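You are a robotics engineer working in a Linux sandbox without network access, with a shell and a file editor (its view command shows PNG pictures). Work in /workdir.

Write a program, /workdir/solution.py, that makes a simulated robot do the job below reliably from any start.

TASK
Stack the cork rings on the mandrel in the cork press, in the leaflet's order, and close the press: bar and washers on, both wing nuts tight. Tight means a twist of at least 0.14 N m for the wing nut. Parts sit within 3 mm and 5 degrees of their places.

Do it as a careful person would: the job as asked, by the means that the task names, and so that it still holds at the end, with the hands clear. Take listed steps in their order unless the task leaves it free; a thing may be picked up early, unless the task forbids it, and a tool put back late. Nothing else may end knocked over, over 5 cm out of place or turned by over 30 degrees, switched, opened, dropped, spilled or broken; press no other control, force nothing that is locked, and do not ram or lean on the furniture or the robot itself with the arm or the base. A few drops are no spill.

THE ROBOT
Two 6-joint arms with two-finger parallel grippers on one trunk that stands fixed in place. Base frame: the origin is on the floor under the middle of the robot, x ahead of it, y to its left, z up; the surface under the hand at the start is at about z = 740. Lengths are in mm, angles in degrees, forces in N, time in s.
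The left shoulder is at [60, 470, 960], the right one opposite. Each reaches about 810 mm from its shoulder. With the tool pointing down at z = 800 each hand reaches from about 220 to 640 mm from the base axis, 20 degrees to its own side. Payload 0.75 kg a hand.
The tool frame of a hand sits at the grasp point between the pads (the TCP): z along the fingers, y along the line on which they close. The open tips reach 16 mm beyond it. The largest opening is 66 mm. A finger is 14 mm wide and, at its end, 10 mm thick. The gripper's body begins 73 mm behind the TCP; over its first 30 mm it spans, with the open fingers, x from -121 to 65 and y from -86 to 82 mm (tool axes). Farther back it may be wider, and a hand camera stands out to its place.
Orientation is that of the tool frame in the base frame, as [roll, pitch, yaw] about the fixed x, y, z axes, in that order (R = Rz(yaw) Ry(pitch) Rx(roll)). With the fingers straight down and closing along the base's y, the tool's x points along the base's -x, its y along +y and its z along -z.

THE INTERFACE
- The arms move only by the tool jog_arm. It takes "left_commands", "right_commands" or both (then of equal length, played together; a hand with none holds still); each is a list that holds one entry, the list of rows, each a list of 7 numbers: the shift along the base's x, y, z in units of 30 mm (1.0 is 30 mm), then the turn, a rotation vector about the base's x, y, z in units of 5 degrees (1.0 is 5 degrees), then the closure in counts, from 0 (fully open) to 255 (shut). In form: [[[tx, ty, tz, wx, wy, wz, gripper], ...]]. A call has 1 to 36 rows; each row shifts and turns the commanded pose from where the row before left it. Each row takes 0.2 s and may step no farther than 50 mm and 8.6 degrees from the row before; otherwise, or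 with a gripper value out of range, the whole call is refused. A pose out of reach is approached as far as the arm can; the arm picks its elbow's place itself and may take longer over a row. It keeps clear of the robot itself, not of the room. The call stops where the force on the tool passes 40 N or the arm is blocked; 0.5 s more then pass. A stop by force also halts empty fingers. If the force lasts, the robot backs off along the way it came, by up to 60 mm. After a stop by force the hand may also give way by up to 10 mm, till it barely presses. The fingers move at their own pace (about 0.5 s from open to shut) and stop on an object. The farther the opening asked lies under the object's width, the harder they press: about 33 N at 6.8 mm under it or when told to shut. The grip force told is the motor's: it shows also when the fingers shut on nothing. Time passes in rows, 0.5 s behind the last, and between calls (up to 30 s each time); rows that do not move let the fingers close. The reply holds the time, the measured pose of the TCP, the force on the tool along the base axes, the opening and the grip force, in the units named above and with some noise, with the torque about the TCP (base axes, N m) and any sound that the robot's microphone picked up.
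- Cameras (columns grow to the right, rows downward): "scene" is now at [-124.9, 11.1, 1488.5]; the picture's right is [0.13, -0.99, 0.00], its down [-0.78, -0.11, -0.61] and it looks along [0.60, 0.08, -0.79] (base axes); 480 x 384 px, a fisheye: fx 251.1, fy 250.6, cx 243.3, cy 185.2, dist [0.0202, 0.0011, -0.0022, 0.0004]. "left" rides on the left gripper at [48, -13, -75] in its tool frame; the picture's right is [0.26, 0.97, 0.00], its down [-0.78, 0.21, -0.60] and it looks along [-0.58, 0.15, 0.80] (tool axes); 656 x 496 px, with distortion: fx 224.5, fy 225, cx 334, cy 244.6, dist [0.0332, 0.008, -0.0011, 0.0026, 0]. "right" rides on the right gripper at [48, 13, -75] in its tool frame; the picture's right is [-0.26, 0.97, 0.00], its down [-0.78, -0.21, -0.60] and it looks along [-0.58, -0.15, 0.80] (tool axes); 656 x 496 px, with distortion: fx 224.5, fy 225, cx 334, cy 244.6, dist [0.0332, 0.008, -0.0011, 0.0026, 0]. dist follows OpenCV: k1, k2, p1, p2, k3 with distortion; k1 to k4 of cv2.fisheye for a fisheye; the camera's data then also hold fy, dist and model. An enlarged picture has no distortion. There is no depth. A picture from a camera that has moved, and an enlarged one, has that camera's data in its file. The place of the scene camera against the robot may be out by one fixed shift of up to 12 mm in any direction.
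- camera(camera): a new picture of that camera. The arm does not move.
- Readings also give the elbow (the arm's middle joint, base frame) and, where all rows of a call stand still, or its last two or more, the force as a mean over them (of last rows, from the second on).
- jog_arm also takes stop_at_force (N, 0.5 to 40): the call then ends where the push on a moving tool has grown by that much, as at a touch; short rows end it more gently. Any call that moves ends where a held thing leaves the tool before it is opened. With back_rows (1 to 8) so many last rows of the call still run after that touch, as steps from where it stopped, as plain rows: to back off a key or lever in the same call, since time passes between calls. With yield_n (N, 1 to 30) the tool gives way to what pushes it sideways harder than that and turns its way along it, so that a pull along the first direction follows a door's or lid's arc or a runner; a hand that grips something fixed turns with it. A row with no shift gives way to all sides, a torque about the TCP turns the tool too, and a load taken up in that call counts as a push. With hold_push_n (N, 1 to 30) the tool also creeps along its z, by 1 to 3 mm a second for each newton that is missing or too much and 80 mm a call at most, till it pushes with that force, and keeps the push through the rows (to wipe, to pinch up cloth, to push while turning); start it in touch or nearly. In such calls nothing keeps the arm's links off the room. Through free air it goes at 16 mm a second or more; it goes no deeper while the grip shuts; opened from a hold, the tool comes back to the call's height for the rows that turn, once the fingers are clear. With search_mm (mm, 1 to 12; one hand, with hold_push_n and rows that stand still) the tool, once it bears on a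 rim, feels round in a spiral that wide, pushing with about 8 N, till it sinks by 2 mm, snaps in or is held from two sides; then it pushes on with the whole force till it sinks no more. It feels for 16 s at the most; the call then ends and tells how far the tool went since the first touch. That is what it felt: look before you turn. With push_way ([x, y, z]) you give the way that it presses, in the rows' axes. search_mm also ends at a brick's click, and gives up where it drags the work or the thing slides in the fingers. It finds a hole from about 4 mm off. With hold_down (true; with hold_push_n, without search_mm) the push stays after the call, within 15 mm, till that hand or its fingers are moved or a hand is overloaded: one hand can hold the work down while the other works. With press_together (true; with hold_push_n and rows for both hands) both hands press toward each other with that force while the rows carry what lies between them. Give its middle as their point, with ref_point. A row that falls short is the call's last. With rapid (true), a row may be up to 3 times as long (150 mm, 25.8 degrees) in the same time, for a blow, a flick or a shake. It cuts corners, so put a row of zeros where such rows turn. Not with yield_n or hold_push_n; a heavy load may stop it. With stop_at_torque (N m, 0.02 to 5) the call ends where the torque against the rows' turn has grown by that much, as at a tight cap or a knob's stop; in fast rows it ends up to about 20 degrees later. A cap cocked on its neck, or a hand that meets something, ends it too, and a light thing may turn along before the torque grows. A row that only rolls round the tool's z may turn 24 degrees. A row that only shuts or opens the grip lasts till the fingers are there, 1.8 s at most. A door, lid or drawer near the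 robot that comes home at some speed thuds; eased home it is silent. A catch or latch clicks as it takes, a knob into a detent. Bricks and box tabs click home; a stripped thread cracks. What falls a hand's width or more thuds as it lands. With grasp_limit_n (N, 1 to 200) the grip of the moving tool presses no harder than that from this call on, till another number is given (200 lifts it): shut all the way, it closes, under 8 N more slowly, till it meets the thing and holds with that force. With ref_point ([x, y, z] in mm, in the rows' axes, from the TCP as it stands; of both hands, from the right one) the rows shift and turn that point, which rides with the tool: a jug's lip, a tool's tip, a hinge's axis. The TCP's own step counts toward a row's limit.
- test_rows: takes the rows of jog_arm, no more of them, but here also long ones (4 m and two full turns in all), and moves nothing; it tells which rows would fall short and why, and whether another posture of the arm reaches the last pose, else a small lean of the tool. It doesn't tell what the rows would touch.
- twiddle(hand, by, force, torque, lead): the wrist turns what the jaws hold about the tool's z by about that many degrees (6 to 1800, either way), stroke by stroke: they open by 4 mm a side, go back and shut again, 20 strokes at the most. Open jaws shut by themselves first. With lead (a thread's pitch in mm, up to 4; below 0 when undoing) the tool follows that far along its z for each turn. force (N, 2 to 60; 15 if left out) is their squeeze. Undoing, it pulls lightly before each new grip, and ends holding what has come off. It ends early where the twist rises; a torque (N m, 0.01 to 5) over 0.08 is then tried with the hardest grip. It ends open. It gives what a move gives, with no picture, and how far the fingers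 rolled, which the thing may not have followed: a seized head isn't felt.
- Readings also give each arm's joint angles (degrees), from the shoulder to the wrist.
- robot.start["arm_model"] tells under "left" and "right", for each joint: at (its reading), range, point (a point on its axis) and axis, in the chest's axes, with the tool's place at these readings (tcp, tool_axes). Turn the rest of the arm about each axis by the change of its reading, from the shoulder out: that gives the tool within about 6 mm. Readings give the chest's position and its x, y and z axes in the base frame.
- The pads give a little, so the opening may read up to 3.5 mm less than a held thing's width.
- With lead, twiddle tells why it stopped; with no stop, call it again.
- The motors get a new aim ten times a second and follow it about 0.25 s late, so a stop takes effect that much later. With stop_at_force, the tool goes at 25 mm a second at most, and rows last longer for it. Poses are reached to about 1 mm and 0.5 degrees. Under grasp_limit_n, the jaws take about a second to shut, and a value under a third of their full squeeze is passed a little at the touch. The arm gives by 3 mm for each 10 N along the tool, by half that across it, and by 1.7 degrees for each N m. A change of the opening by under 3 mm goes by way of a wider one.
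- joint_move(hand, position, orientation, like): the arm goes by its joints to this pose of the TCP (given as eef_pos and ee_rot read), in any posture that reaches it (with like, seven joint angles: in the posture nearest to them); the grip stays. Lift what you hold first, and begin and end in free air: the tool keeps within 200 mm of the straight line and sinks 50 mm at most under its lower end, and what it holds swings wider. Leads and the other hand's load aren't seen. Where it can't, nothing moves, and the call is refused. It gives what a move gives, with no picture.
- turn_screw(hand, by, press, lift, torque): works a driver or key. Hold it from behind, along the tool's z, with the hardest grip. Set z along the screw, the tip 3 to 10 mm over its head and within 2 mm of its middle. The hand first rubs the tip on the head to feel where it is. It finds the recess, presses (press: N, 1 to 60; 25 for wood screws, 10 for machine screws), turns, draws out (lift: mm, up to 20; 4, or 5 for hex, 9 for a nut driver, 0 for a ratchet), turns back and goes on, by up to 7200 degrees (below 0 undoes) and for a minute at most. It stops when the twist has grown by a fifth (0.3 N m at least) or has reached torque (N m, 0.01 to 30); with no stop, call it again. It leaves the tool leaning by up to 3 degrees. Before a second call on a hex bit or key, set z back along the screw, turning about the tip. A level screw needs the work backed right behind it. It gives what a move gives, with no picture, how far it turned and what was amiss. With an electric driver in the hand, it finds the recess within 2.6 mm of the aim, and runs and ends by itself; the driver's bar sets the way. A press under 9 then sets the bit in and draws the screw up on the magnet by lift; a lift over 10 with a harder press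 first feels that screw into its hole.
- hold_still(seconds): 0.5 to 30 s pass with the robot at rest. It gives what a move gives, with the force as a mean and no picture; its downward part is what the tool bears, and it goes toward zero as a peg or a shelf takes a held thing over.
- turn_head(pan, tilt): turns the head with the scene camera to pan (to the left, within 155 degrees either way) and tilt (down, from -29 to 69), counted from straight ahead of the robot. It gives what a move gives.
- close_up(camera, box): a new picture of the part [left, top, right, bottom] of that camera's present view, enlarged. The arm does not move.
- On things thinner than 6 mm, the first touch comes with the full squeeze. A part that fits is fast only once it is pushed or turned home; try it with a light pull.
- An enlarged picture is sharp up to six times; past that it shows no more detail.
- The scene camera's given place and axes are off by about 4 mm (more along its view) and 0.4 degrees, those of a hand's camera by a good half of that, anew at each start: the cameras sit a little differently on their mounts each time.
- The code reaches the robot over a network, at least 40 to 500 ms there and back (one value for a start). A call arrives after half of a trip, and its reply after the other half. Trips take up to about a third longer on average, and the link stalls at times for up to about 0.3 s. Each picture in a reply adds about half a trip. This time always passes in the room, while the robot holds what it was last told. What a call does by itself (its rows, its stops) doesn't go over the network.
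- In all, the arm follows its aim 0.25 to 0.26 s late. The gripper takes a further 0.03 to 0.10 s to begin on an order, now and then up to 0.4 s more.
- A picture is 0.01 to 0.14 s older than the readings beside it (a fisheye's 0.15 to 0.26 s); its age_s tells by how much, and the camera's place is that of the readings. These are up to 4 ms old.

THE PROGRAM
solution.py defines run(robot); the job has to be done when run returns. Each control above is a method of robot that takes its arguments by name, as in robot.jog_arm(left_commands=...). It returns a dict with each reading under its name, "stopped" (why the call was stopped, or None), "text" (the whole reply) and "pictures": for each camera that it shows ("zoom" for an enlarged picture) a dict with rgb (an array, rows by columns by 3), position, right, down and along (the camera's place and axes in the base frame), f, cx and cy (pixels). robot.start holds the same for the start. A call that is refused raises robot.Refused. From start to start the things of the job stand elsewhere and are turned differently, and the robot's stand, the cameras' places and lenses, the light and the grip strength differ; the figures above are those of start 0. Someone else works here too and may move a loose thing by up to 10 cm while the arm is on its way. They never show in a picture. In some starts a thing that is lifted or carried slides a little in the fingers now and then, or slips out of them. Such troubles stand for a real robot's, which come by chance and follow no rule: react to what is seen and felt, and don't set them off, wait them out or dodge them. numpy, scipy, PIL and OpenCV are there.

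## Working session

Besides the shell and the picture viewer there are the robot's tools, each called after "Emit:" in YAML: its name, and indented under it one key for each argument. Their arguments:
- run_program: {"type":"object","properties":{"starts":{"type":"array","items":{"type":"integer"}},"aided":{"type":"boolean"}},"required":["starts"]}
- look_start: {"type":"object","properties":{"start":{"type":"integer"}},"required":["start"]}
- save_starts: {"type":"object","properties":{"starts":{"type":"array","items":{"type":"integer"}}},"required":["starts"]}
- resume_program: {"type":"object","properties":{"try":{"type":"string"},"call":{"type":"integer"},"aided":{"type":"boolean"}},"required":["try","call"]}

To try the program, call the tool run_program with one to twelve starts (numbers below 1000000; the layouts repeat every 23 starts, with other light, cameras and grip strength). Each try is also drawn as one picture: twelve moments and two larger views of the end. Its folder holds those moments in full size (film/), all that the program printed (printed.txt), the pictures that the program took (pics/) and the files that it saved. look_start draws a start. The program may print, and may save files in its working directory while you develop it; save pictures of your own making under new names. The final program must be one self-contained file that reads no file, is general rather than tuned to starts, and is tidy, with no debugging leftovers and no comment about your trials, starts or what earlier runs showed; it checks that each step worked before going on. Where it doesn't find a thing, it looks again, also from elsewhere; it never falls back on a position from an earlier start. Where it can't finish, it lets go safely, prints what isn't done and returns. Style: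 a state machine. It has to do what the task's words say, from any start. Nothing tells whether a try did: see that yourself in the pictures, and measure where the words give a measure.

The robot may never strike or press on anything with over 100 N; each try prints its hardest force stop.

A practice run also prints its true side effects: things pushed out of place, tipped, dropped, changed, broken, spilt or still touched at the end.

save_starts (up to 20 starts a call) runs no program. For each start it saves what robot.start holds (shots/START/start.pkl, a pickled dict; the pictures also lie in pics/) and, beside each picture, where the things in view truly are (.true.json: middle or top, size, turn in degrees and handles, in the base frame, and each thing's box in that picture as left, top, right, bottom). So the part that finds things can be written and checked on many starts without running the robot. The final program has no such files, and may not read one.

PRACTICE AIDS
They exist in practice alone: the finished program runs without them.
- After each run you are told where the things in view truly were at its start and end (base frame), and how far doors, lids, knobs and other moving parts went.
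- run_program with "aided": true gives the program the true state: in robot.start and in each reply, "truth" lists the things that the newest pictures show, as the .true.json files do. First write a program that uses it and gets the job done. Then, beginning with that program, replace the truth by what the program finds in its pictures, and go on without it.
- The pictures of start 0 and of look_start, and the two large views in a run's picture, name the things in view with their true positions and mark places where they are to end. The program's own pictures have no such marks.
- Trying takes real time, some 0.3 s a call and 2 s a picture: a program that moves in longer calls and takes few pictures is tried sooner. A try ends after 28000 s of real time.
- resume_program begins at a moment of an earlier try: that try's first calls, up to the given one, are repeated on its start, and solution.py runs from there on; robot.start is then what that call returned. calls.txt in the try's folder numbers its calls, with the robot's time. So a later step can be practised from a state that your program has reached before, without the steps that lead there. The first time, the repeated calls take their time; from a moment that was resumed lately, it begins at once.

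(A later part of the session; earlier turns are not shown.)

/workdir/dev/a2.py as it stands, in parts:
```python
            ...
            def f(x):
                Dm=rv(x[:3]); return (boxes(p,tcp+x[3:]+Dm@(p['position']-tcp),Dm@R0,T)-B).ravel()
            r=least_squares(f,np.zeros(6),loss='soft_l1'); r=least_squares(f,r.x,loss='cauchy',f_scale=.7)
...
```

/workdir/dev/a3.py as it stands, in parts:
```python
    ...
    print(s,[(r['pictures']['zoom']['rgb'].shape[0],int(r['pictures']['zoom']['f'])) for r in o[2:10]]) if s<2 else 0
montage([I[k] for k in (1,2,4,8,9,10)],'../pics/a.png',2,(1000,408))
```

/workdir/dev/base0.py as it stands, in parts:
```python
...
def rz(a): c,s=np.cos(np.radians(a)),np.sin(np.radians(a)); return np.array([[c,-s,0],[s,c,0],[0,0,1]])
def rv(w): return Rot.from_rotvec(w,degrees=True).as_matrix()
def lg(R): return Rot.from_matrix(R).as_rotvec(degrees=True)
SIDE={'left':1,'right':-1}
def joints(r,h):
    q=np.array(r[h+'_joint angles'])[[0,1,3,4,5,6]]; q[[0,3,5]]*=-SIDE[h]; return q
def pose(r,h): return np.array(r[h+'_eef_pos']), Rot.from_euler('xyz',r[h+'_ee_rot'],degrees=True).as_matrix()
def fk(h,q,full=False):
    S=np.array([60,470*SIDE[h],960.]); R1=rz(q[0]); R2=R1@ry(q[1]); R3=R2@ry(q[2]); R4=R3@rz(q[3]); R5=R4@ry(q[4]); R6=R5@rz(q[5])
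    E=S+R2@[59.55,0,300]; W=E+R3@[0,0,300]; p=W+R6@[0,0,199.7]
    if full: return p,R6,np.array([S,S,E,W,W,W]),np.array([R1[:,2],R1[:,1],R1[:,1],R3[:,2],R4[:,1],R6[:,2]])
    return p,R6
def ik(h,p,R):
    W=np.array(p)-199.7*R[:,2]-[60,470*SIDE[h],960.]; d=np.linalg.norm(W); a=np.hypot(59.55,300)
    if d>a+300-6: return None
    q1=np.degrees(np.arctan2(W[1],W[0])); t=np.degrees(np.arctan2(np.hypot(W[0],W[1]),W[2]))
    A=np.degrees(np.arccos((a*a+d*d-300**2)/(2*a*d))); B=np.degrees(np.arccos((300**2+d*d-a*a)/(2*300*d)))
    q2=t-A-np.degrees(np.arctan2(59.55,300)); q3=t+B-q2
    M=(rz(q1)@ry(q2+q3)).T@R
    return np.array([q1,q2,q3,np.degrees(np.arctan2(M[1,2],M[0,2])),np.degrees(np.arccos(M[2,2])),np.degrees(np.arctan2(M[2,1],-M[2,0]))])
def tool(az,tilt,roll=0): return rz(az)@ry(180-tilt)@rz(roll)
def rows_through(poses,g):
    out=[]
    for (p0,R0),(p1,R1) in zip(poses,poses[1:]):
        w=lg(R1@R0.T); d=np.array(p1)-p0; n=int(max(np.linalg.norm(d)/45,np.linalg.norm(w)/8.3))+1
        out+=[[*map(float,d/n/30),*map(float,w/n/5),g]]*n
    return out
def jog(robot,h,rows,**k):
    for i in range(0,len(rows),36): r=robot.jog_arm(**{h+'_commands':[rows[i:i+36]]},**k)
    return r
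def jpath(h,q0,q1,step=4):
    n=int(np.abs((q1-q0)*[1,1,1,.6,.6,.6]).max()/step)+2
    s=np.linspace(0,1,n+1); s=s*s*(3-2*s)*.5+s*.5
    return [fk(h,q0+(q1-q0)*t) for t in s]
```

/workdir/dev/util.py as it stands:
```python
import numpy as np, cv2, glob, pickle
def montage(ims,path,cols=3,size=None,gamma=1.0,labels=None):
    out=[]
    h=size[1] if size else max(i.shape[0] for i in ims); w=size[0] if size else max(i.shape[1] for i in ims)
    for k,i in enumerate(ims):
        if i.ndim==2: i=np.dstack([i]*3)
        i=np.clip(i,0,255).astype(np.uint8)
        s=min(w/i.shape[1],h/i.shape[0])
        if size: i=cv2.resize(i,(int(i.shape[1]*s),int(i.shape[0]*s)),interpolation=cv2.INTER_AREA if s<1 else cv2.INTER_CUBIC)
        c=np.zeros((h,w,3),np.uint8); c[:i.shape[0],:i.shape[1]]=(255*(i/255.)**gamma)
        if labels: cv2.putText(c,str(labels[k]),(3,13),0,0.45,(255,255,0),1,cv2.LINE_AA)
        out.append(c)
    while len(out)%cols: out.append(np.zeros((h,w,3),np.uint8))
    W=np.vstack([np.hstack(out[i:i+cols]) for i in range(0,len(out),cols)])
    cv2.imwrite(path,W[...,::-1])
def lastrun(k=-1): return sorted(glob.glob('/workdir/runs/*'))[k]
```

```bash
cd /workdir/dev; cat > view0.py <<'EOF'
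from base0 import *
from functools import cached_property
def unit(v): return v/(np.linalg.norm(v,axis=-1,keepdims=True)+1e-12)
class View:
    def __init__(s,p):
        s.rgb=p['rgb']; s.pos=np.array(p['position'],float); U,_,V=np.linalg.svd(np.array([p['right'],p['down'],p['along']]).T); s.R=U@V
        s.f=np.array([p['f'],p.get('fy',p['f'])]); s.c=np.array([p['cx'],p['cy']]); s.k=p.get('dist'); s.fish=p.get('model')=='fisheye'
    def pixel(s,q):
        z=np.maximum(q[...,2:],1e-3); x=np.clip(q[...,:2]/z,-4,4)
        if s.k is not None:
            k=s.k; r2=(x*x).sum(-1,keepdims=True)
            if s.fish:
                r=np.sqrt(r2)+1e-9; t=np.arctan(r); x=x/r*t*(1+k[0]*t**2+k[1]*t**4+k[2]*t**6+k[3]*t**8)
            else:
                a,b=x[...,:1],x[...,1:]
                x=x*(1+k[0]*r2+k[1]*r2**2)+np.concatenate([2*k[2]*a*b+k[3]*(r2+2*a*a),k[2]*(r2+2*b*b)+2*k[3]*a*b],-1)
        return x*s.f+s.c
    def project(s,P): return s.pixel((np.asarray(P,float)-s.pos)@s.R)
    def ray(s,uv):
        uv=np.asarray(uv,float); x=(uv-s.c)/s.f
        for _ in range(0 if s.k is None else 25):
            x=x+.7*(uv-s.pixel(np.concatenate([x,np.ones_like(x[...,:1])],-1)))/s.f
        return unit(np.concatenate([x,np.ones_like(x[...,:1])],-1))@s.R.T
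    def hit(s,uv,z):
        d=s.ray(uv); return s.pos+d*((z-s.pos[2])/d[...,2:])
    def margin(s,uv):
        h,w=s.rgb.shape[:2]
        return np.minimum(np.minimum(uv[...,0],w-1-uv[...,0]),np.minimum(uv[...,1],h-1-uv[...,1]))
    def ortho(s,x0,x1,y0,y1,z,res=1.):
        X,Y=np.meshgrid(np.arange(x1,x0,-res),np.arange(y1,y0,-res),indexing='ij')
        uv=s.project(np.stack([X,Y,np.full_like(X,z)],-1)).astype(np.float32)
        return cv2.remap(s.rgb,uv[...,0],uv[...,1],cv2.INTER_LINEAR),s.margin(uv)
    @cached_property
    def log(s): return cv2.GaussianBlur(np.log(s.rgb.astype(np.float32)+25),(0,0),.7)
    @cached_property
    def edges(s):
        gx=cv2.Sobel(s.log,cv2.CV_32F,1,0)/8; gy=cv2.Sobel(s.log,cv2.CV_32F,0,1)/8
        a,b,c=(gx*gx).mean(2),(gx*gy).mean(2),(gy*gy).mean(2); t=a+c+1e-9; w=np.sqrt(t); w=w/(w+.02)/t
        return np.dstack([(a-c)*w,2*b*w])
    def sample(s,img,uv):
        uv=uv.astype(np.float32); return cv2.remap(img,uv[...,0],uv[...,1],cv2.INTER_LINEAR,borderMode=cv2.BORDER_REPLICATE)
def circle(r,z,n,a0=0,a1=360):
    a=np.radians(a0+(np.arange(n)+.5)*(a1-a0)/n); c,s=np.cos(a),np.sin(a)
    return np.stack([np.c_[r*c,r*s,np.full(n,z)],np.c_[-s,c,0*a]],1)
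def ring_model(T,R=15.6,H=3.4):
    def m(eye):
        az=np.degrees(np.arctan2(eye[1],eye[0])); sg=np.sign(eye[2]); d=np.hypot(*eye[:2])
        out=[circle(R,sg*T/2,48),circle(H,sg*T/2,12)]
        if d>R+.3*abs(eye[2]):
            w=np.degrees(np.arccos(R/d))-8; out.append(circle(R,-sg*T/2,18,az-w,az+w))
        return np.concatenate(out)
    return m
def outline(v,E,p,R):
    P=p+E[:,0]@R.T; uv=v.project(P); t=unit(v.project(P+.1*E[:,1]@R.T)-uv)
    return P,uv,np.c_[-t[:,1],t[:,0]]
def slide(v,model,p,R,w):
    P,uv,n=outline(v,model(R.T@(v.pos-p)),p,R); ok=v.margin(uv)>-w
    if ok.sum()<10: return p,0
    pad=2*w+2; F=cv2.copyMakeBorder(v.edges,pad,pad,pad,pad,cv2.BORDER_CONSTANT); S=np.zeros((2*w+1,2*w+1),np.float32)
    for (u,x),(a,b) in zip(np.round(uv[ok]).astype(int)+pad,n[ok]):
        S+=np.maximum(F[x-w:x+w+1,u-w:u+w+1]@np.float32([a*a-b*b,2*a*b]),0)
    i,j=np.unravel_index(S.argmax(),S.shape); c=v.project(p)
    return v.pos+v.ray(c+[j-w,i-w])*np.linalg.norm(p-v.pos),S.max()/len(uv)
def find_edges(v,uv,n,w):
    s=np.arange(-w-1,w+1.01,.5); t=np.c_[n[:,1],-n[:,0]]
    G=sum(v.sample(v.log,uv[:,None]+s[None,:,None]*n[:,None]+k*t[:,None]) for k in(-1,0,1))/3
    g=np.sqrt(((G[:,2:]-G[:,:-2])**2).mean(2)); s=s[1:-1]
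    peak=(g[:,1:-1]>=g[:,2:])&(g[:,1:-1]>g[:,:-2]); sc=peak*g[:,1:-1]/(g[:,1:-1]+.03)*np.exp(-.7*(s[1:-1]/w)**2)
    k=sc.argmax(1)+1; i=np.arange(len(k)); a,b,c=g[i,k-1],g[i,k],g[i,k+1]
    return s[k]+.25*(a-c)/np.minimum(a-2*b+c,-1e-9)*(sc.max(1)>0), b*(sc.max(1)>0)*(v.margin(uv)>2)
def fit(v,model,p,R,sig,widths=(5,3,2,1.5)):
    p0,R0=p,R; Pr=np.diag(1/np.array(sig,float)**2)
    for w in widths:
        E=model(R.T@(v.pos-p)); P,uv,n=outline(v,E,p,R); d,g=find_edges(v,uv,n,w); goal=uv+d[:,None]*n; wt=g**2/(g**2+.015**2)
        for it in range(4):
            P=p+E[:,0]@R.T; uv=v.project(P); r=((goal-uv)*n).sum(1)
            A=np.stack([((v.project(P+.01*e)-uv)*n).sum(1)/.01 for e in np.eye(3)],1); J=np.c_[A,np.radians(np.cross(P-p,A))]
            W=wt/(1+(r/(w*(.6,.4,.3,.25)[it]))**2)**2/.4**2
            H=J.T@(J*W[:,None]); x=np.linalg.solve(H+Pr,J.T@(W*r)-Pr@np.r_[p-p0,lg(R@R0.T)])
            p=p+x[:3]; R=rv(x[3:])@R
    return p,R,float(np.mean(wt*np.exp(-(r/.7)**2))),H
EOF
cat > a5.py <<'EOF'
from view0 import *
from util import *
res={}; I=[]
for d in sorted(glob.glob('../runs/007*')):
    L=pickle.load(open(d+'/out.pkl','rb')); TT={}
    for e in L:
        for t in e['c']['truth']:
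            if 'ring' in t['name'] and t['tilt']==0: TT[tuple(t['centre'])]=t
    for h in SIDE:
        D=[]
        for e in L:
            if e['h']!=h: continue
            v=View(e['c']['pictures'][h]); tcp,Rt=pose(e['r'],h); O=[]
            for t in TT.values():
                T=12.7 if t['size'][2]>10 else 6.35; p=np.array([*t['centre'][:2],t['foot_top_z'][0]+T/2])
                if v.margin(v.project(p))<0: continue
                q,s=slide(v,ring_model(T),p,np.eye(3),32)
                if s>.3:
                    q,R,s2,_=fit(v,ring_model(T),q,np.eye(3),[20,20,20,3,3,1],(3,2,1.5))
                    if s2>.55: O.append((p,v.project(q)))
            if len(O)<5: continue
            P=np.array([o[0] for o in O]); uv=np.array([o[1] for o in O])
            def f(x):
                Dm=rv(x[:3]); return (v.pixel((P-(tcp+x[3:]+Dm@(v.pos-tcp)))@(Dm@v.R))-uv).ravel()
            r=least_squares(lambda x:np.r_[f(x),x[3:]/5],np.zeros(6),loss='soft_l1'); r=least_squares(f,r.x,loss='cauchy',f_scale=.7)
            sd=np.sqrt(np.diag(np.linalg.inv(r.jac.T@r.jac)))*.3
            good=np.abs(r.fun).reshape(-1,2).max(1)<1.5
            if good.sum()>=5: D.append(dict(q=joints(e['r'],h),tcp=tcp,Rt=Rt,x=r.x,sd=sd,med=np.median(abs(r.fun)),P=P[good],uv=uv[good],pic={k:x for k,x in e['c']['pictures'][h].items() if k!='rgb'},F=e['r'][h+'_wrist_force'],tq=e['r'][h+'_ft_torque']))
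        res[d[-2:],h]=D
pickle.dump(res,open('pnp.pkl','wb'))
print({k:len(v) for k,v in res.items()})
for k in list(res)[:1]:
    for e in res[k]: print(np.round(e['q']),np.round(e['x'],1),np.round(e['sd'][[0,3]],1),round(e['med'],2),len(e['P']))
EOF
time python3 a5.py
```

```text
{('t1', 'left'): 9, ('t1', 'right'): 15, ('18', 'left'): 15, ('18', 'right'): 16, ('t4', 'left'): 22, ('t4', 'right'): 20}
[-35.  -8. 102.   1.  77.  38.] [ 2.4 -3.6 -4.7  2.2  5.6  2.5] [0.2 2.9] 0.05 6
[-22. -10. 105.   3.  79.  12.] [ 3.5 -2.4 -4.8  0.1  5.6  2.1] [0.2 1.5] 0.14 7
[-9. 25. 60. -1. 96. 44.] [ 3.7 -1.5 -4.3  2.9  0.9 -0.2] [0.4 1.8] 0.11 5
[-35.   2.  91.   5.  84. -52.] [ 2.7 -3.6 -5.  -6.7  3.1 -0.3] [0.3 2.5] 0.09 6
[-23.  -1.  99.   1.  81.  12.] [ 3.1 -2.6 -4.9  0.4  4.5  1. ] [0.2 1.3] 0.1 7
[-11.   1.  94.  -6.  68.  -1.] [ 4.3 -2.7 -4.6 -3.8  4.2 -1.7] [0.2 2.9] 0.12 5
[-34.  42.  32.   1. 106. -68.] [ 2.2 -3.  -3.6 -4.9 -2.2  5.4] [0.3 1.5] 0.11 6
[-43.   4.  95.   6.  73. -76.] [ 2.9 -3.5 -5.  -3.8 -4.   1.7] [0.2 1.6] 0.15 6
[-50.   8.  85.   2.  78. -27.] [ 2.2 -3.9 -4.4 -1.2 -1.2  2.6] [0.2 3.8] 0.07 6
real	0m43.446s
user	0m41.265s
sys	0m1.505s
```

```bash
cd /workdir/dev; cat > a6.py <<'EOF'
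from view0 import *
res=pickle.load(open('pnp.pkl','rb'))
def grav(h,q):
    p,R,O,A=fk(h,q,True); E,W=O[2],O[3]; S=O[0]
    M=[((S+E)/2,.8,1),((E+W)/2,.6,2),(W+R@[-20,0,90],.7,5)]
    return np.array([sum(A[j]@np.cross(c-O[j],[0,0,-9.81*m])/1000 for c,m,k in M if k>=j) for j in range(6)])
def true_pose(h,e,x):
    dq=x[:6]+x[12:18]*e['g']+x[21:27]*np.sin(np.radians(e['q']))+x[27:33]*(np.cos(np.radians(e['q']))-.7)
    p0,R0=e['fk']; p1,R1=fk(h,e['q']+dq); D=R1@R0.T
    return p1+D@(e['tcp']-p0)+x[18:21],D@e['Rt']
def resid(h,D,x):
    out=[]
    for e in D:
        v=e['v']; p,R=true_pose(h,e,x); m=e['Rt'].T@(v.pos-e['tcp']); M=e['Rt'].T@v.R
        out.append((v.pixel((e['P']-(p+R@(m+x[6:9])))@(R@rv(x[9:12])@M))-e['uv']).ravel())
    return out
for name,sig in (('offs',[3]*6+[2]*3+[.3]*3+[1e-4]*6+[1e-3]*3+[1e-4]*12),('offs+base',[3]*6+[2]*3+[.3]*3+[1e-4]*6+[20]*3+[1e-4]*12),('offs+sag',[3]*6+[2]*3+[.3]*3+[1e-4,1,1,3,3,3]+[1e-3]*3+[1e-4]*12),('offs+sag+base',[3]*6+[2]*3+[.3]*3+[1e-4,1,1,3,3,3]+[20]*3+[1e-4]*12),('all',[3]*6+[2]*3+[.3]*3+[1e-4,1,1,3,3,3]+[20]*3+[2]*12)):
    print(name); sig=np.array(sig)
    for (s,h),D in res.items():
        for e in D: e['v']=View({**e['pic'],'rgb':None}); e['g']=grav(h,e['q']); e['fk']=fk(h,e['q'])
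        r=least_squares(lambda y:np.r_[np.concatenate(resid(h,D,y*sig))/.7,y],np.zeros(33),loss='soft_l1'); x=r.x*sig
        print(' ',s,h[0],'rms %.2f'%np.sqrt(np.mean(np.concatenate(resid(h,D,x))**2)),*([np.round(x[:6],1),np.round(x[6:12],1),np.round(x[13:18],2),np.round(x[18:21])] if name in('offs+sag','offs+sag+base') else []))
EOF
time python3 a6.py
```

```text
offs
  t1 l rms 0.64
  t1 r rms 0.63
  18 l rms 1.25
  18 r rms 0.58
  t4 l rms 1.44
  t4 r rms 0.60
offs+base
  t1 l rms 0.45
  t1 r rms 0.63
  18 l rms 0.78
  18 r rms 0.56
  t4 l rms 0.76
  t4 r rms 0.58
offs+sag
  t1 l rms 0.60 [-1.5 -0.2  0.5  3.5 -1.2  3. ] [ 3.5 -0.5 -1.7 -0.4 -0.2  0. ] [-0.03  0.05  0.95 -0.51  1.  ] [-0. -0.  0.]
  t1 r rms 0.54 [ 0.3  1.5 -1.2 -1.4  1.9 -0.8] [ 0.6 -2.  -0.5 -0.1  0.1  0. ] [-0.09 -0.04 -0.28 -0.99 -1.7 ] [0. 0. 0.]
  18 l rms 1.05 [-0.4  2.  -1.1  2.5  3.4  0.7] [ 0.2  0.7 -1.5 -0.   0.1  0. ] [-0.14 -0.25 -1.49  0.28  0.97] [ 0. -0.  0.]
  18 r rms 0.54 [ 1.2  0.6 -2.2 -3.2  0.6 -3.6] [-1.8  0.7  2.6 -0.   0.1 -0. ] [-0.05  0.53  0.38 -0.65 -3.22] [-0.  0.  0.]
  t4 l rms 1.13 [ 1.6  2.5 -1.7 -3.7  3.8 -1.6] [-1.7  0.8 -2.  -0.   0.  -0. ] [-0.22 -0.15 -0.19 -0.11 -0.35] [ 0. -0.  0.]
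  t4 r rms 0.59 [ 0.1 -0.2  0.2  0.1 -0.4  0.7] [-1.1  1.1 -0.2 -0.   0.  -0. ] [ 0.03 -0.13 -0.18 -0.13 -0.3 ] [-0.  0.  0.]
offs+sag+base
  t1 l rms 0.38 [-1.1  0.6 -0.9  3.5 -1.2  3.3] [ 2.6  0.4  0.3 -0.4 -0.  -0. ] [-0.12  0.29  0.22 -0.42  0.04] [-5. -1.  1.]
  t1 r rms 0.52 [ 0.4  0.8 -0.4 -1.3  1.8 -0.8] [ 0.9 -1.6 -0.5 -0.   0.   0. ] [-0.05 -0.12 -0.05 -0.89 -2.2 ] [3. 2. 0.]
  18 l rms 0.73 [-0.7  0.3  0.4  2.4  3.3  0.6] [ 2.7  1.2 -3.   0.1 -0.1 -0. ] [ 0.01 -0.24 -0.53 -0.13  0.47] [11.  0. -1.]
  18 r rms 0.53 [ 1.1  0.6 -1.7 -3.3  0.6 -3.7] [-1.6  0.4  0.9 -0.1  0.1 -0. ] [-0.04  0.36  0.1  -0.56 -3.  ] [-2.  2. -2.]
  t4 l rms 0.74 [ 1.6  0.4 -0.1 -3.8  3.4 -1.5] [-1.2  1.1 -3.   0.1 -0.1 -0. ] [-0.02 -0.07  0.26 -0.32 -0.24] [ 9. -2.  1.]
  t4 r rms 0.57 [-0.  -0.3  0.5  0.  -0.5  0.6] [-0.7  0.8 -0.2 -0.  -0.   0. ] [ 0.04 -0.16 -0.11 -0.01 -0.38] [-1.  2.  1.]
all
  t1 l rms 0.30
  t1 r rms 0.47
  18 l rms 0.59
  18 r rms 0.43
  t4 l rms 0.67
  t4 r rms 0.48
real	0m57.501s
user	1m8.132s
sys	0m0.158s
```

```bash
cd /workdir/dev
cat > a7.py <<'EOF'
from view0 import *
from util import *
o=pickle.load(open('../runs/006_start0/out.pkl','rb'))
I=[]
for k,R in ((3,tool(0,0)),(6,tool(-90,0))):
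    v=View(o[k]['pictures']['zoom']); p=np.array([330,160,1003.])
    a,b=np.meshgrid(np.arange(-140,100,.33),np.arange(-160,40,.33))
    P=np.stack([a,0*a,b],-1) if k==3 else np.stack([0*a,a,b],-1)
    im=v.sample(v.rgb,v.project(p+P@R.T)).copy(); im=(255*(im/255)**.6).astype(np.uint8)
    for g in range(-140,100,20): cv2.line(im,(int((g+140)/.33),0),(int((g+140)/.33),700),(255,255,255) if g else (255,0,0),1); cv2.putText(im,str(g),(int((g+140)/.33),600),0,.4,(0,0,255))
    for g in range(-160,40,20): cv2.line(im,(0,int((g+160)/.33)),(800,int((g+160)/.33)),(255,255,255) if g else (255,0,0),1); cv2.putText(im,str(g),(0,int((g+160)/.33)),0,.4,(0,0,255))
    I.append(im)
montage(I,'../pics/a.png',2)
EOF
python3 a7.py
```

```text
(no output)
```

View /workdir/pics/a.png

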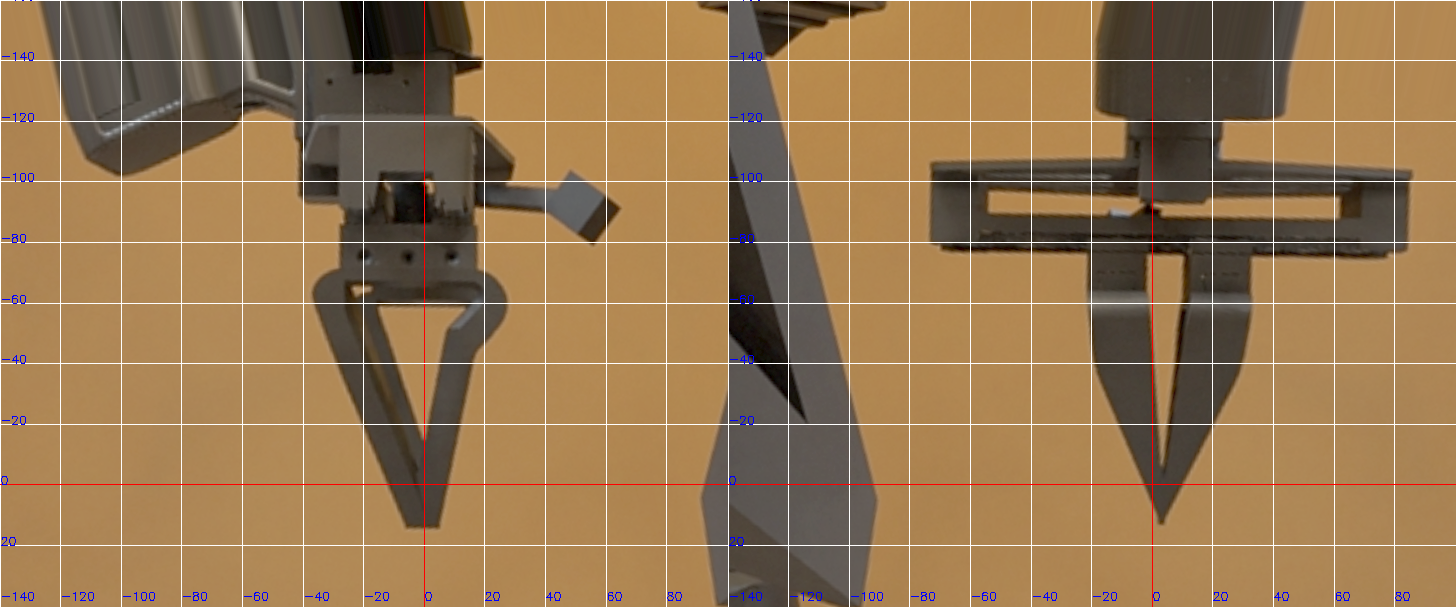

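```bash
cd /workdir/dev
cat > a8.py <<'EOF'
from view0 import *
from util import *
res=pickle.load(open('pnp.pkl','rb'))
L=pickle.load(open('../runs/007_start4/out.pkl','rb'))
V=[]
for h in SIDE:
    for e in res['t4',h]:
        c=[l for l in L if l['h']==h and np.allclose(l['c']['pictures'][h]['position'],e['pic']['position'])][0]
        v=View(c['c']['pictures'][h]); Dm=rv(e['x'][:3]); v.pos=e['tcp']+e['x'][3:]+Dm@(v.pos-e['tcp']); v.R=Dm@v.R; V.append(v)
def seg(a,b,n):
    a,b=np.array(a,float),np.array(b,float); return np.stack([a+(b-a)*((np.arange(n)+.5)/n)[:,None],np.tile(unit(b-a),(n,1))],1)
def rect(l,w,z,n=10,c=(0,0)):
    C=np.array([[l,w,0],[-l,w,0],[-l,-w,0],[l,-w,0]])+[c[0],c[1],z]; return np.concatenate([seg(C[i],C[(i+1)%4],n) for i in range(4)])
def rod(c,r,z0,z1,eye,n=8):
    d=unit(eye[:2]-c); s=np.array([-d[1],d[0]])*r
    return np.concatenate([seg([*(c+k*s),z0],[*(c+k*s),z1],n) for k in(-1,1)])
def sh(E,c): E=E.copy(); E[:,0,:2]+=c; return E
def model(x,eye):
    cx,cy,yaw,bl,bw,bz,pl,pw,pz,sp,sr,sz,hr=x; R=rz(yaw); e=R.T@(eye-[cx,cy,0])
    E=np.concatenate([rect(bl,bw,bz),rect(pl,pw,pz),circle(hr,bz,10)]+[rod(np.array([0,k*sp]),sr,bz+20,sz-5,e) for k in(-1,1)]+[sh(circle(sr,sz,10),[0,k*sp]) for k in(-1,1)])
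    return E@R.T+[[cx,cy,0],[0,0,0]]
o=pickle.load(open('../runs/005_start4/out.pkl','rb'))
for r in o[2:10]: V.append(View(r['pictures']['zoom']))
I=[]
for z,box in((748.,(400.,700.,-440.,400.)),):
    O=None
    for v in V[-8:]:
        im,m=v.ortho(*box,z,.5)
        if O is None: O=im.copy(); M=m
        else: O[m>M]=im[m>M]; M=np.maximum(M,m)
    for g in range(400,700,20): cv2.line(O,(0,int((700-g)*2)),(12,int((700-g)*2)),(255,255,255)); cv2.putText(O,str(g),(14,int((700-g)*2)+4),0,.4,(255,255,0))
    for g in range(-440,400,20): cv2.line(O,(int((400-g)*2),0),(int((400-g)*2),12),(255,255,255)); cv2.putText(O,str(g),(int((400-g)*2)-12,24),0,.35,(255,255,0))
    cv2.imwrite('../pics/a.png',O[...,::-1])
V=V[:-8]
x=np.array([533,-40,0,25,76,770,38,103,743,57,4,930,3.4])
for w in (8,6,4,3,2,1.5,1.5):
    O=[]
    for v in V:
        if v.margin(v.project([x[0],x[1],770]))<30: continue
        P,uv,n=outline(v,model(x,v.pos),np.zeros(3),np.eye(3)); d,g=find_edges(v,uv,n,w); O.append((v,uv+d[:,None]*n,n,g/(g+.02)))
    r=least_squares(lambda x:np.concatenate([((v.project(model(x,v.pos)[:,0])-goal)*n).sum(1)*g for v,goal,n,g in O]),x,loss='cauchy',f_scale=w/4); x=r.x
    print(len(O),x,np.median(abs(r.fun)))
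EOF
python3 a8.py | tail -2
```

```text
27 [530.68 -36.69   0.01  23.58  73.96 771.14  38.06  98.02 749.57  58.45   5.03 927.92   6.4 ] 0.19624527953307824
27 [530.74 -36.7    0.    23.56  73.95 771.08  38.05  97.94 749.37  58.58   5.15 927.78   6.43] 0.19159262336822439
```

View /workdir/pics/a.png

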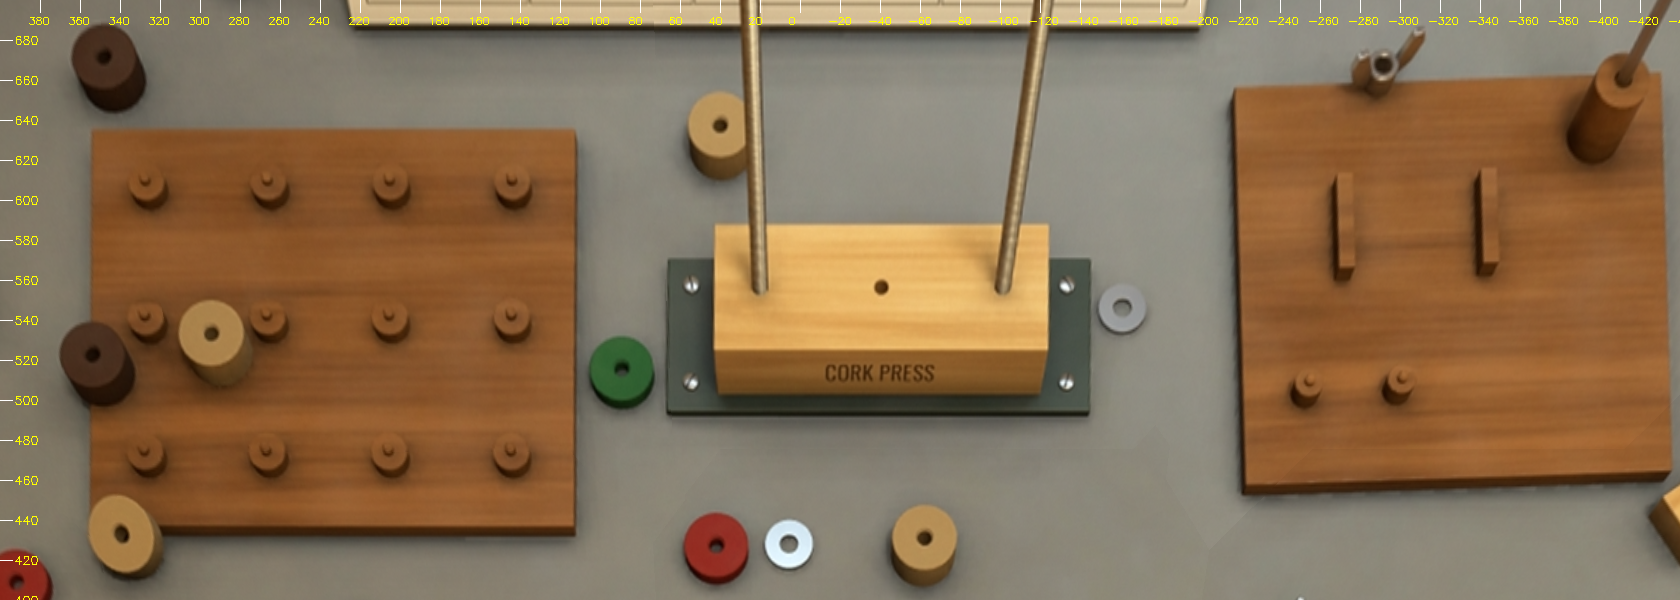

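```bash
cd /workdir/dev; sed -i 's/^x=np.array(\[533.*/x=np.array([530,-37,0,30,80,769,38,104.5,743,58.5,4,928,3.6])/; s/for w in (8,6,4,3,2,1.5,1.5)/for w in (3,3,2,2,1.5,1.5)/' a8.py; cat >> a8.py <<'EOF'
I=[]
for v,*_ in O[::5][:6]:
    uv=v.project(model(x,v.pos)[:,0]); c=np.clip(v.project([x[0],x[1],820]).astype(int),[110,80],[540,400]); im=cv2.resize(v.rgb[c[1]-80:c[1]+80,c[0]-110:c[0]+110],None,fx=3,fy=3,interpolation=cv2.INTER_CUBIC)
    for u in (uv-c+[110.5,80.5])*3-.5: cv2.circle(im,tuple(np.round(u).astype(int)),1,(0,255,255),-1)
    I.append(im)
montage(I[:3],'../pics/a.png',3)
EOF
python3 a8.py | tail -2
```

```text
27 [528.35 -36.02  -0.02  30.99  82.47 765.01  33.65 100.81 744.22  58.5    3.62 928.24   2.7 ] 0.17330342222666376
27 [528.31 -35.86  -0.02  31.05  82.49 765.14  33.62 100.37 744.2   58.53   3.44 928.32   2.59] 0.1733609571783494
```

View /workdir/pics/a.png

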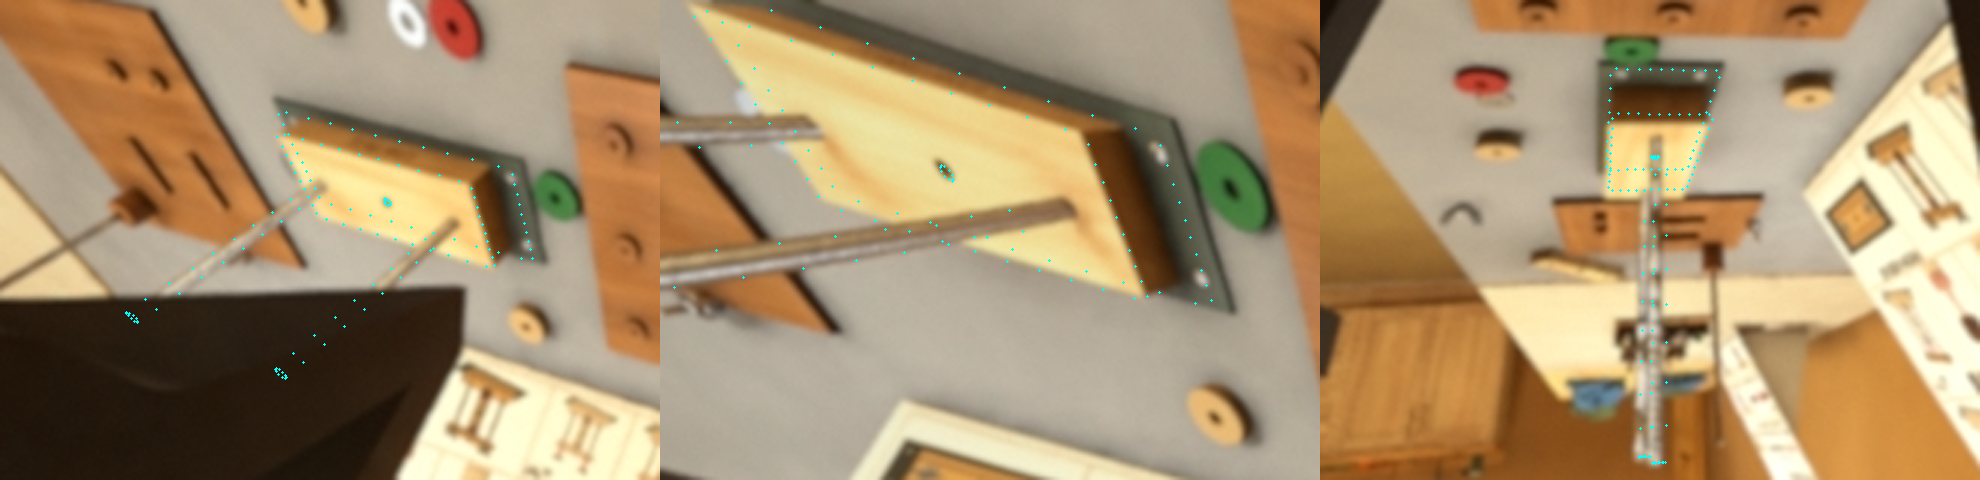

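```bash
cd /workdir/dev
cat > e2.py <<'EOF'
def run(robot):
    r=robot.start; log=[]; rng=np.random.default_rng(1); h='left'
    park={h:ik(h,[300,480*SIDE[h],1080],tool(0,0)) for h in SIDE}
    r=jog(robot,'right',rows_through(jpath('right',joints(r,'right'),park['right']),0))
    q0=ik(h,[480,80,1000],tool(-25,35))
    r=jog(robot,h,rows_through(jpath(h,joints(r,h),q0),0)); cmd=q0.copy()
    def go(seq,tag,**k):
        nonlocal cmd
        r=jog(robot,h,rows_through([fk(h,x) for x in [cmd]+seq],0),**k); cmd=seq[-1].copy(); log.append((tag,cmd.copy(),{a:b for a,b in r.items() if a!='pictures'}))
    for i in range(4): go([cmd]*5,'wait')
    sg=np.array([1,1,-1,2,2,2.])
    for d in [.1]*14+[-.1]*28+[.1]*14: go([cmd+d*sg],'step')
    for i in range(3): go([cmd]*15,'wait')
    for name,amp,n,hold in (('d1',1,10,1),('d2',1,12,2),('d3',1.6,30,1),('d4',.6,16,1),('none',0,0,1)):
        for t in range(8):
            go([q0+rng.uniform(-2,2,6)],'kick')
            A=np.array([.5,.7,.7,1,1,1])*amp*rng.choice([-1,1],6)
            go([q0]+[q0+A*a*(-1)**i for i,a in enumerate(np.linspace(1.3,.1,n)) for _ in range(hold)]+[q0,q0],name)
    pickle.dump(log,open('out.pkl','wb'))
EOF
cat base0.py e2.py > ../solution.py
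```

```text
(no output)
```

Emit:
run_program:
  starts: [1]
  aided: true

```text
start 1: the program ran to its end; ended at 312 s after 148 calls; force stops 0; side effects: none; picture: runs/008_start1/film.png
truly, at the start (base frame, mm): burl cork ring middle [591.0, 445.0, 746.0], turned -141.0 degrees; burl cork ring middle [327.0, 75.0, 746.0], turned 105.0 degrees; trim cork ring middle [318.0, 133.0, 743.0], turned -108.0 degrees; plain cork ring middle [270.0, 236.0, 746.0], turned -123.0 degrees; plain cork ring middle [461.0, 520.0, 746.0], turned 109.0 degrees; plain cork ring middle [340.0, 275.0, 757.0], turned -125.0 degrees; trim cork ring middle [514.0, 100.0, 743.0], turned 40.0 degrees; plain cork ring middle [424.0, 126.0, 750.0], turned -13.0 degrees; plain cork ring middle [552.0, 176.0, 746.0], turned 104.0 degrees; plain cork ring middle [319.0, 469.0, 746.0], turned -150.0 degrees; trim cork ring middle [569.0, 304.0, 743.0], turned -55.0 degrees; burl cork ring middle [474.0, 390.0, 758.0], turned 86.0 degrees; steel mandrel middle [460.0, -324.0, 836.0], turned 97.0 degrees; press bar middle [504.0, -145.0, 752.0], turned 47.0 degrees; wide washer middle [385.0, -373.0, 746.0], turned -90.0 degrees; wide washer middle [333.0, -96.0, 741.0], turned 90.0 degrees
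truly, at the end (base frame, mm): burl cork ring middle [591.0, 445.0, 746.0], turned -141.0 degrees; burl cork ring middle [327.0, 75.0, 746.0], turned 105.0 degrees; trim cork ring middle [318.0, 133.0, 743.0], turned -108.0 degrees; plain cork ring middle [270.0, 236.0, 746.0], turned -123.0 degrees; plain cork ring middle [461.0, 520.0, 746.0], turned 109.0 degrees; plain cork ring middle [340.0, 275.0, 757.0], turned -125.0 degrees; trim cork ring middle [514.0, 100.0, 743.0], turned 40.0 degrees; plain cork ring middle [424.0, 126.0, 750.0], turned -13.0 degrees; plain cork ring middle [552.0, 176.0, 746.0], turned 104.0 degrees; plain cork ring middle [319.0, 469.0, 746.0], turned -150.0 degrees; trim cork ring middle [569.0, 304.0, 743.0], turned -55.0 degrees; burl cork ring middle [474.0, 390.0, 758.0], turned 86.0 degrees; steel mandrel middle [460.0, -324.0, 836.0], turned 97.0 degrees; press bar middle [504.0, -145.0, 752.0], turned 47.0 degrees; wide washer middle [385.0, -373.0, 746.0], turned -90.0 degrees; wide washer middle [333.0, -96.0, 741.0], turned 90.0 degrees
```

```bash
cd /workdir/dev; cat > a9.py <<'EOF'
from base0 import *
from util import *
L=pickle.load(open(lastrun()+'/out.pkl','rb')); h='left'
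C=np.array([l[1] for l in L]); Q=np.array([ik(h,*pose(l[2],h)) for l in L]); Qj=np.array([joints(l[2],h) for l in L]); tags=np.array([l[0] for l in L]); t=np.array([l[2]['t'] for l in L])
T=[]
for l,q in zip(L,Q):
    p,R,O,A=fk(h,q,True); F=np.array(l[2][h+'_wrist_force']); M=np.array(l[2][h+'_ft_torque'])
    T.append([A[j]@(np.cross(p-O[j],F)/1000+M) for j in range(6)])
T=np.array(T); n=63
im=np.full((900,1500,3),255,np.uint8)
for j in range(6):
    x0,y0=(j%3)*500,(j//3)*450; s=100 if j<3 else 50
    cv2.line(im,(x0,y0+225),(x0+490,y0+225),(200,200,200))
    for Y,c in (((C[:n,j]-C[0,j])*s,(0,0,0)),((Q[:n,j]-Q[3,j])*s,(255,0,0)),(T[:n,j]/np.abs(T[:n,j]).max()*80,(0,160,0))):
        cv2.polylines(im,[np.c_[x0+np.arange(n)*7.7,y0+225-Y].astype(np.int32)],False,c,1,cv2.LINE_AA)
    cv2.putText(im,f'j{j} tmax {np.abs(T[:n,j]).max():.2f} off {Q[3,j]-C[3,j]:.2f}',(x0+5,y0+20),0,.5,(0,0,255))
cv2.imwrite('../pics/a.png',im[...,::-1])
print(np.diff(t[:n]).round(1))
for name in ('d1','d2','d3','d4','none'):
    P=np.array([pose(l[2],h)[0] for l in L if l[0]==name]); print(name,P.mean(0),P.std(0),Q[tags==name].std(0))
EOF
python3 a9.py
```

```text
[1.8 1.8 1.7 1.1 1.  0.9 1.1 1.  0.9 1.  0.9 1.1 0.9 1.2 0.9 1.  1.1 0.9 1.1 0.9 1.  1.  1.  0.9 1.  1.  1.  0.9 1.1 1.  1.1 1.  1.  1.1 0.9 1.  1.1 0.9 1.  1.  0.9 1.  0.9 1.  1.  1.  1.  1.1 0.9
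 1.1 1.  1.  0.9 1.  0.9 1.  1.  0.9 1.  3.8 3.8 3.8]
d1 [479.25  80.09 989.39] [0.85 0.81 3.07] [0.11 0.31 0.19 0.19 0.13 0.23]
d2 [479.71  79.94 992.06] [0.74 0.58 1.18] [0.06 0.14 0.21 0.15 0.14 0.25]
d3 [479.92  79.64 992.75] [0.51 0.84 1.64] [0.07 0.13 0.23 0.16 0.19 0.18]
d4 [479.36  79.74 991.98] [0.91 0.73 1.09] [0.06 0.09 0.3  0.18 0.27 0.2 ]
none [478.79  80.83 993.71] [2.07 1.32 2.17] [0.17 0.25 0.47 0.2  0.19 0.25]
```

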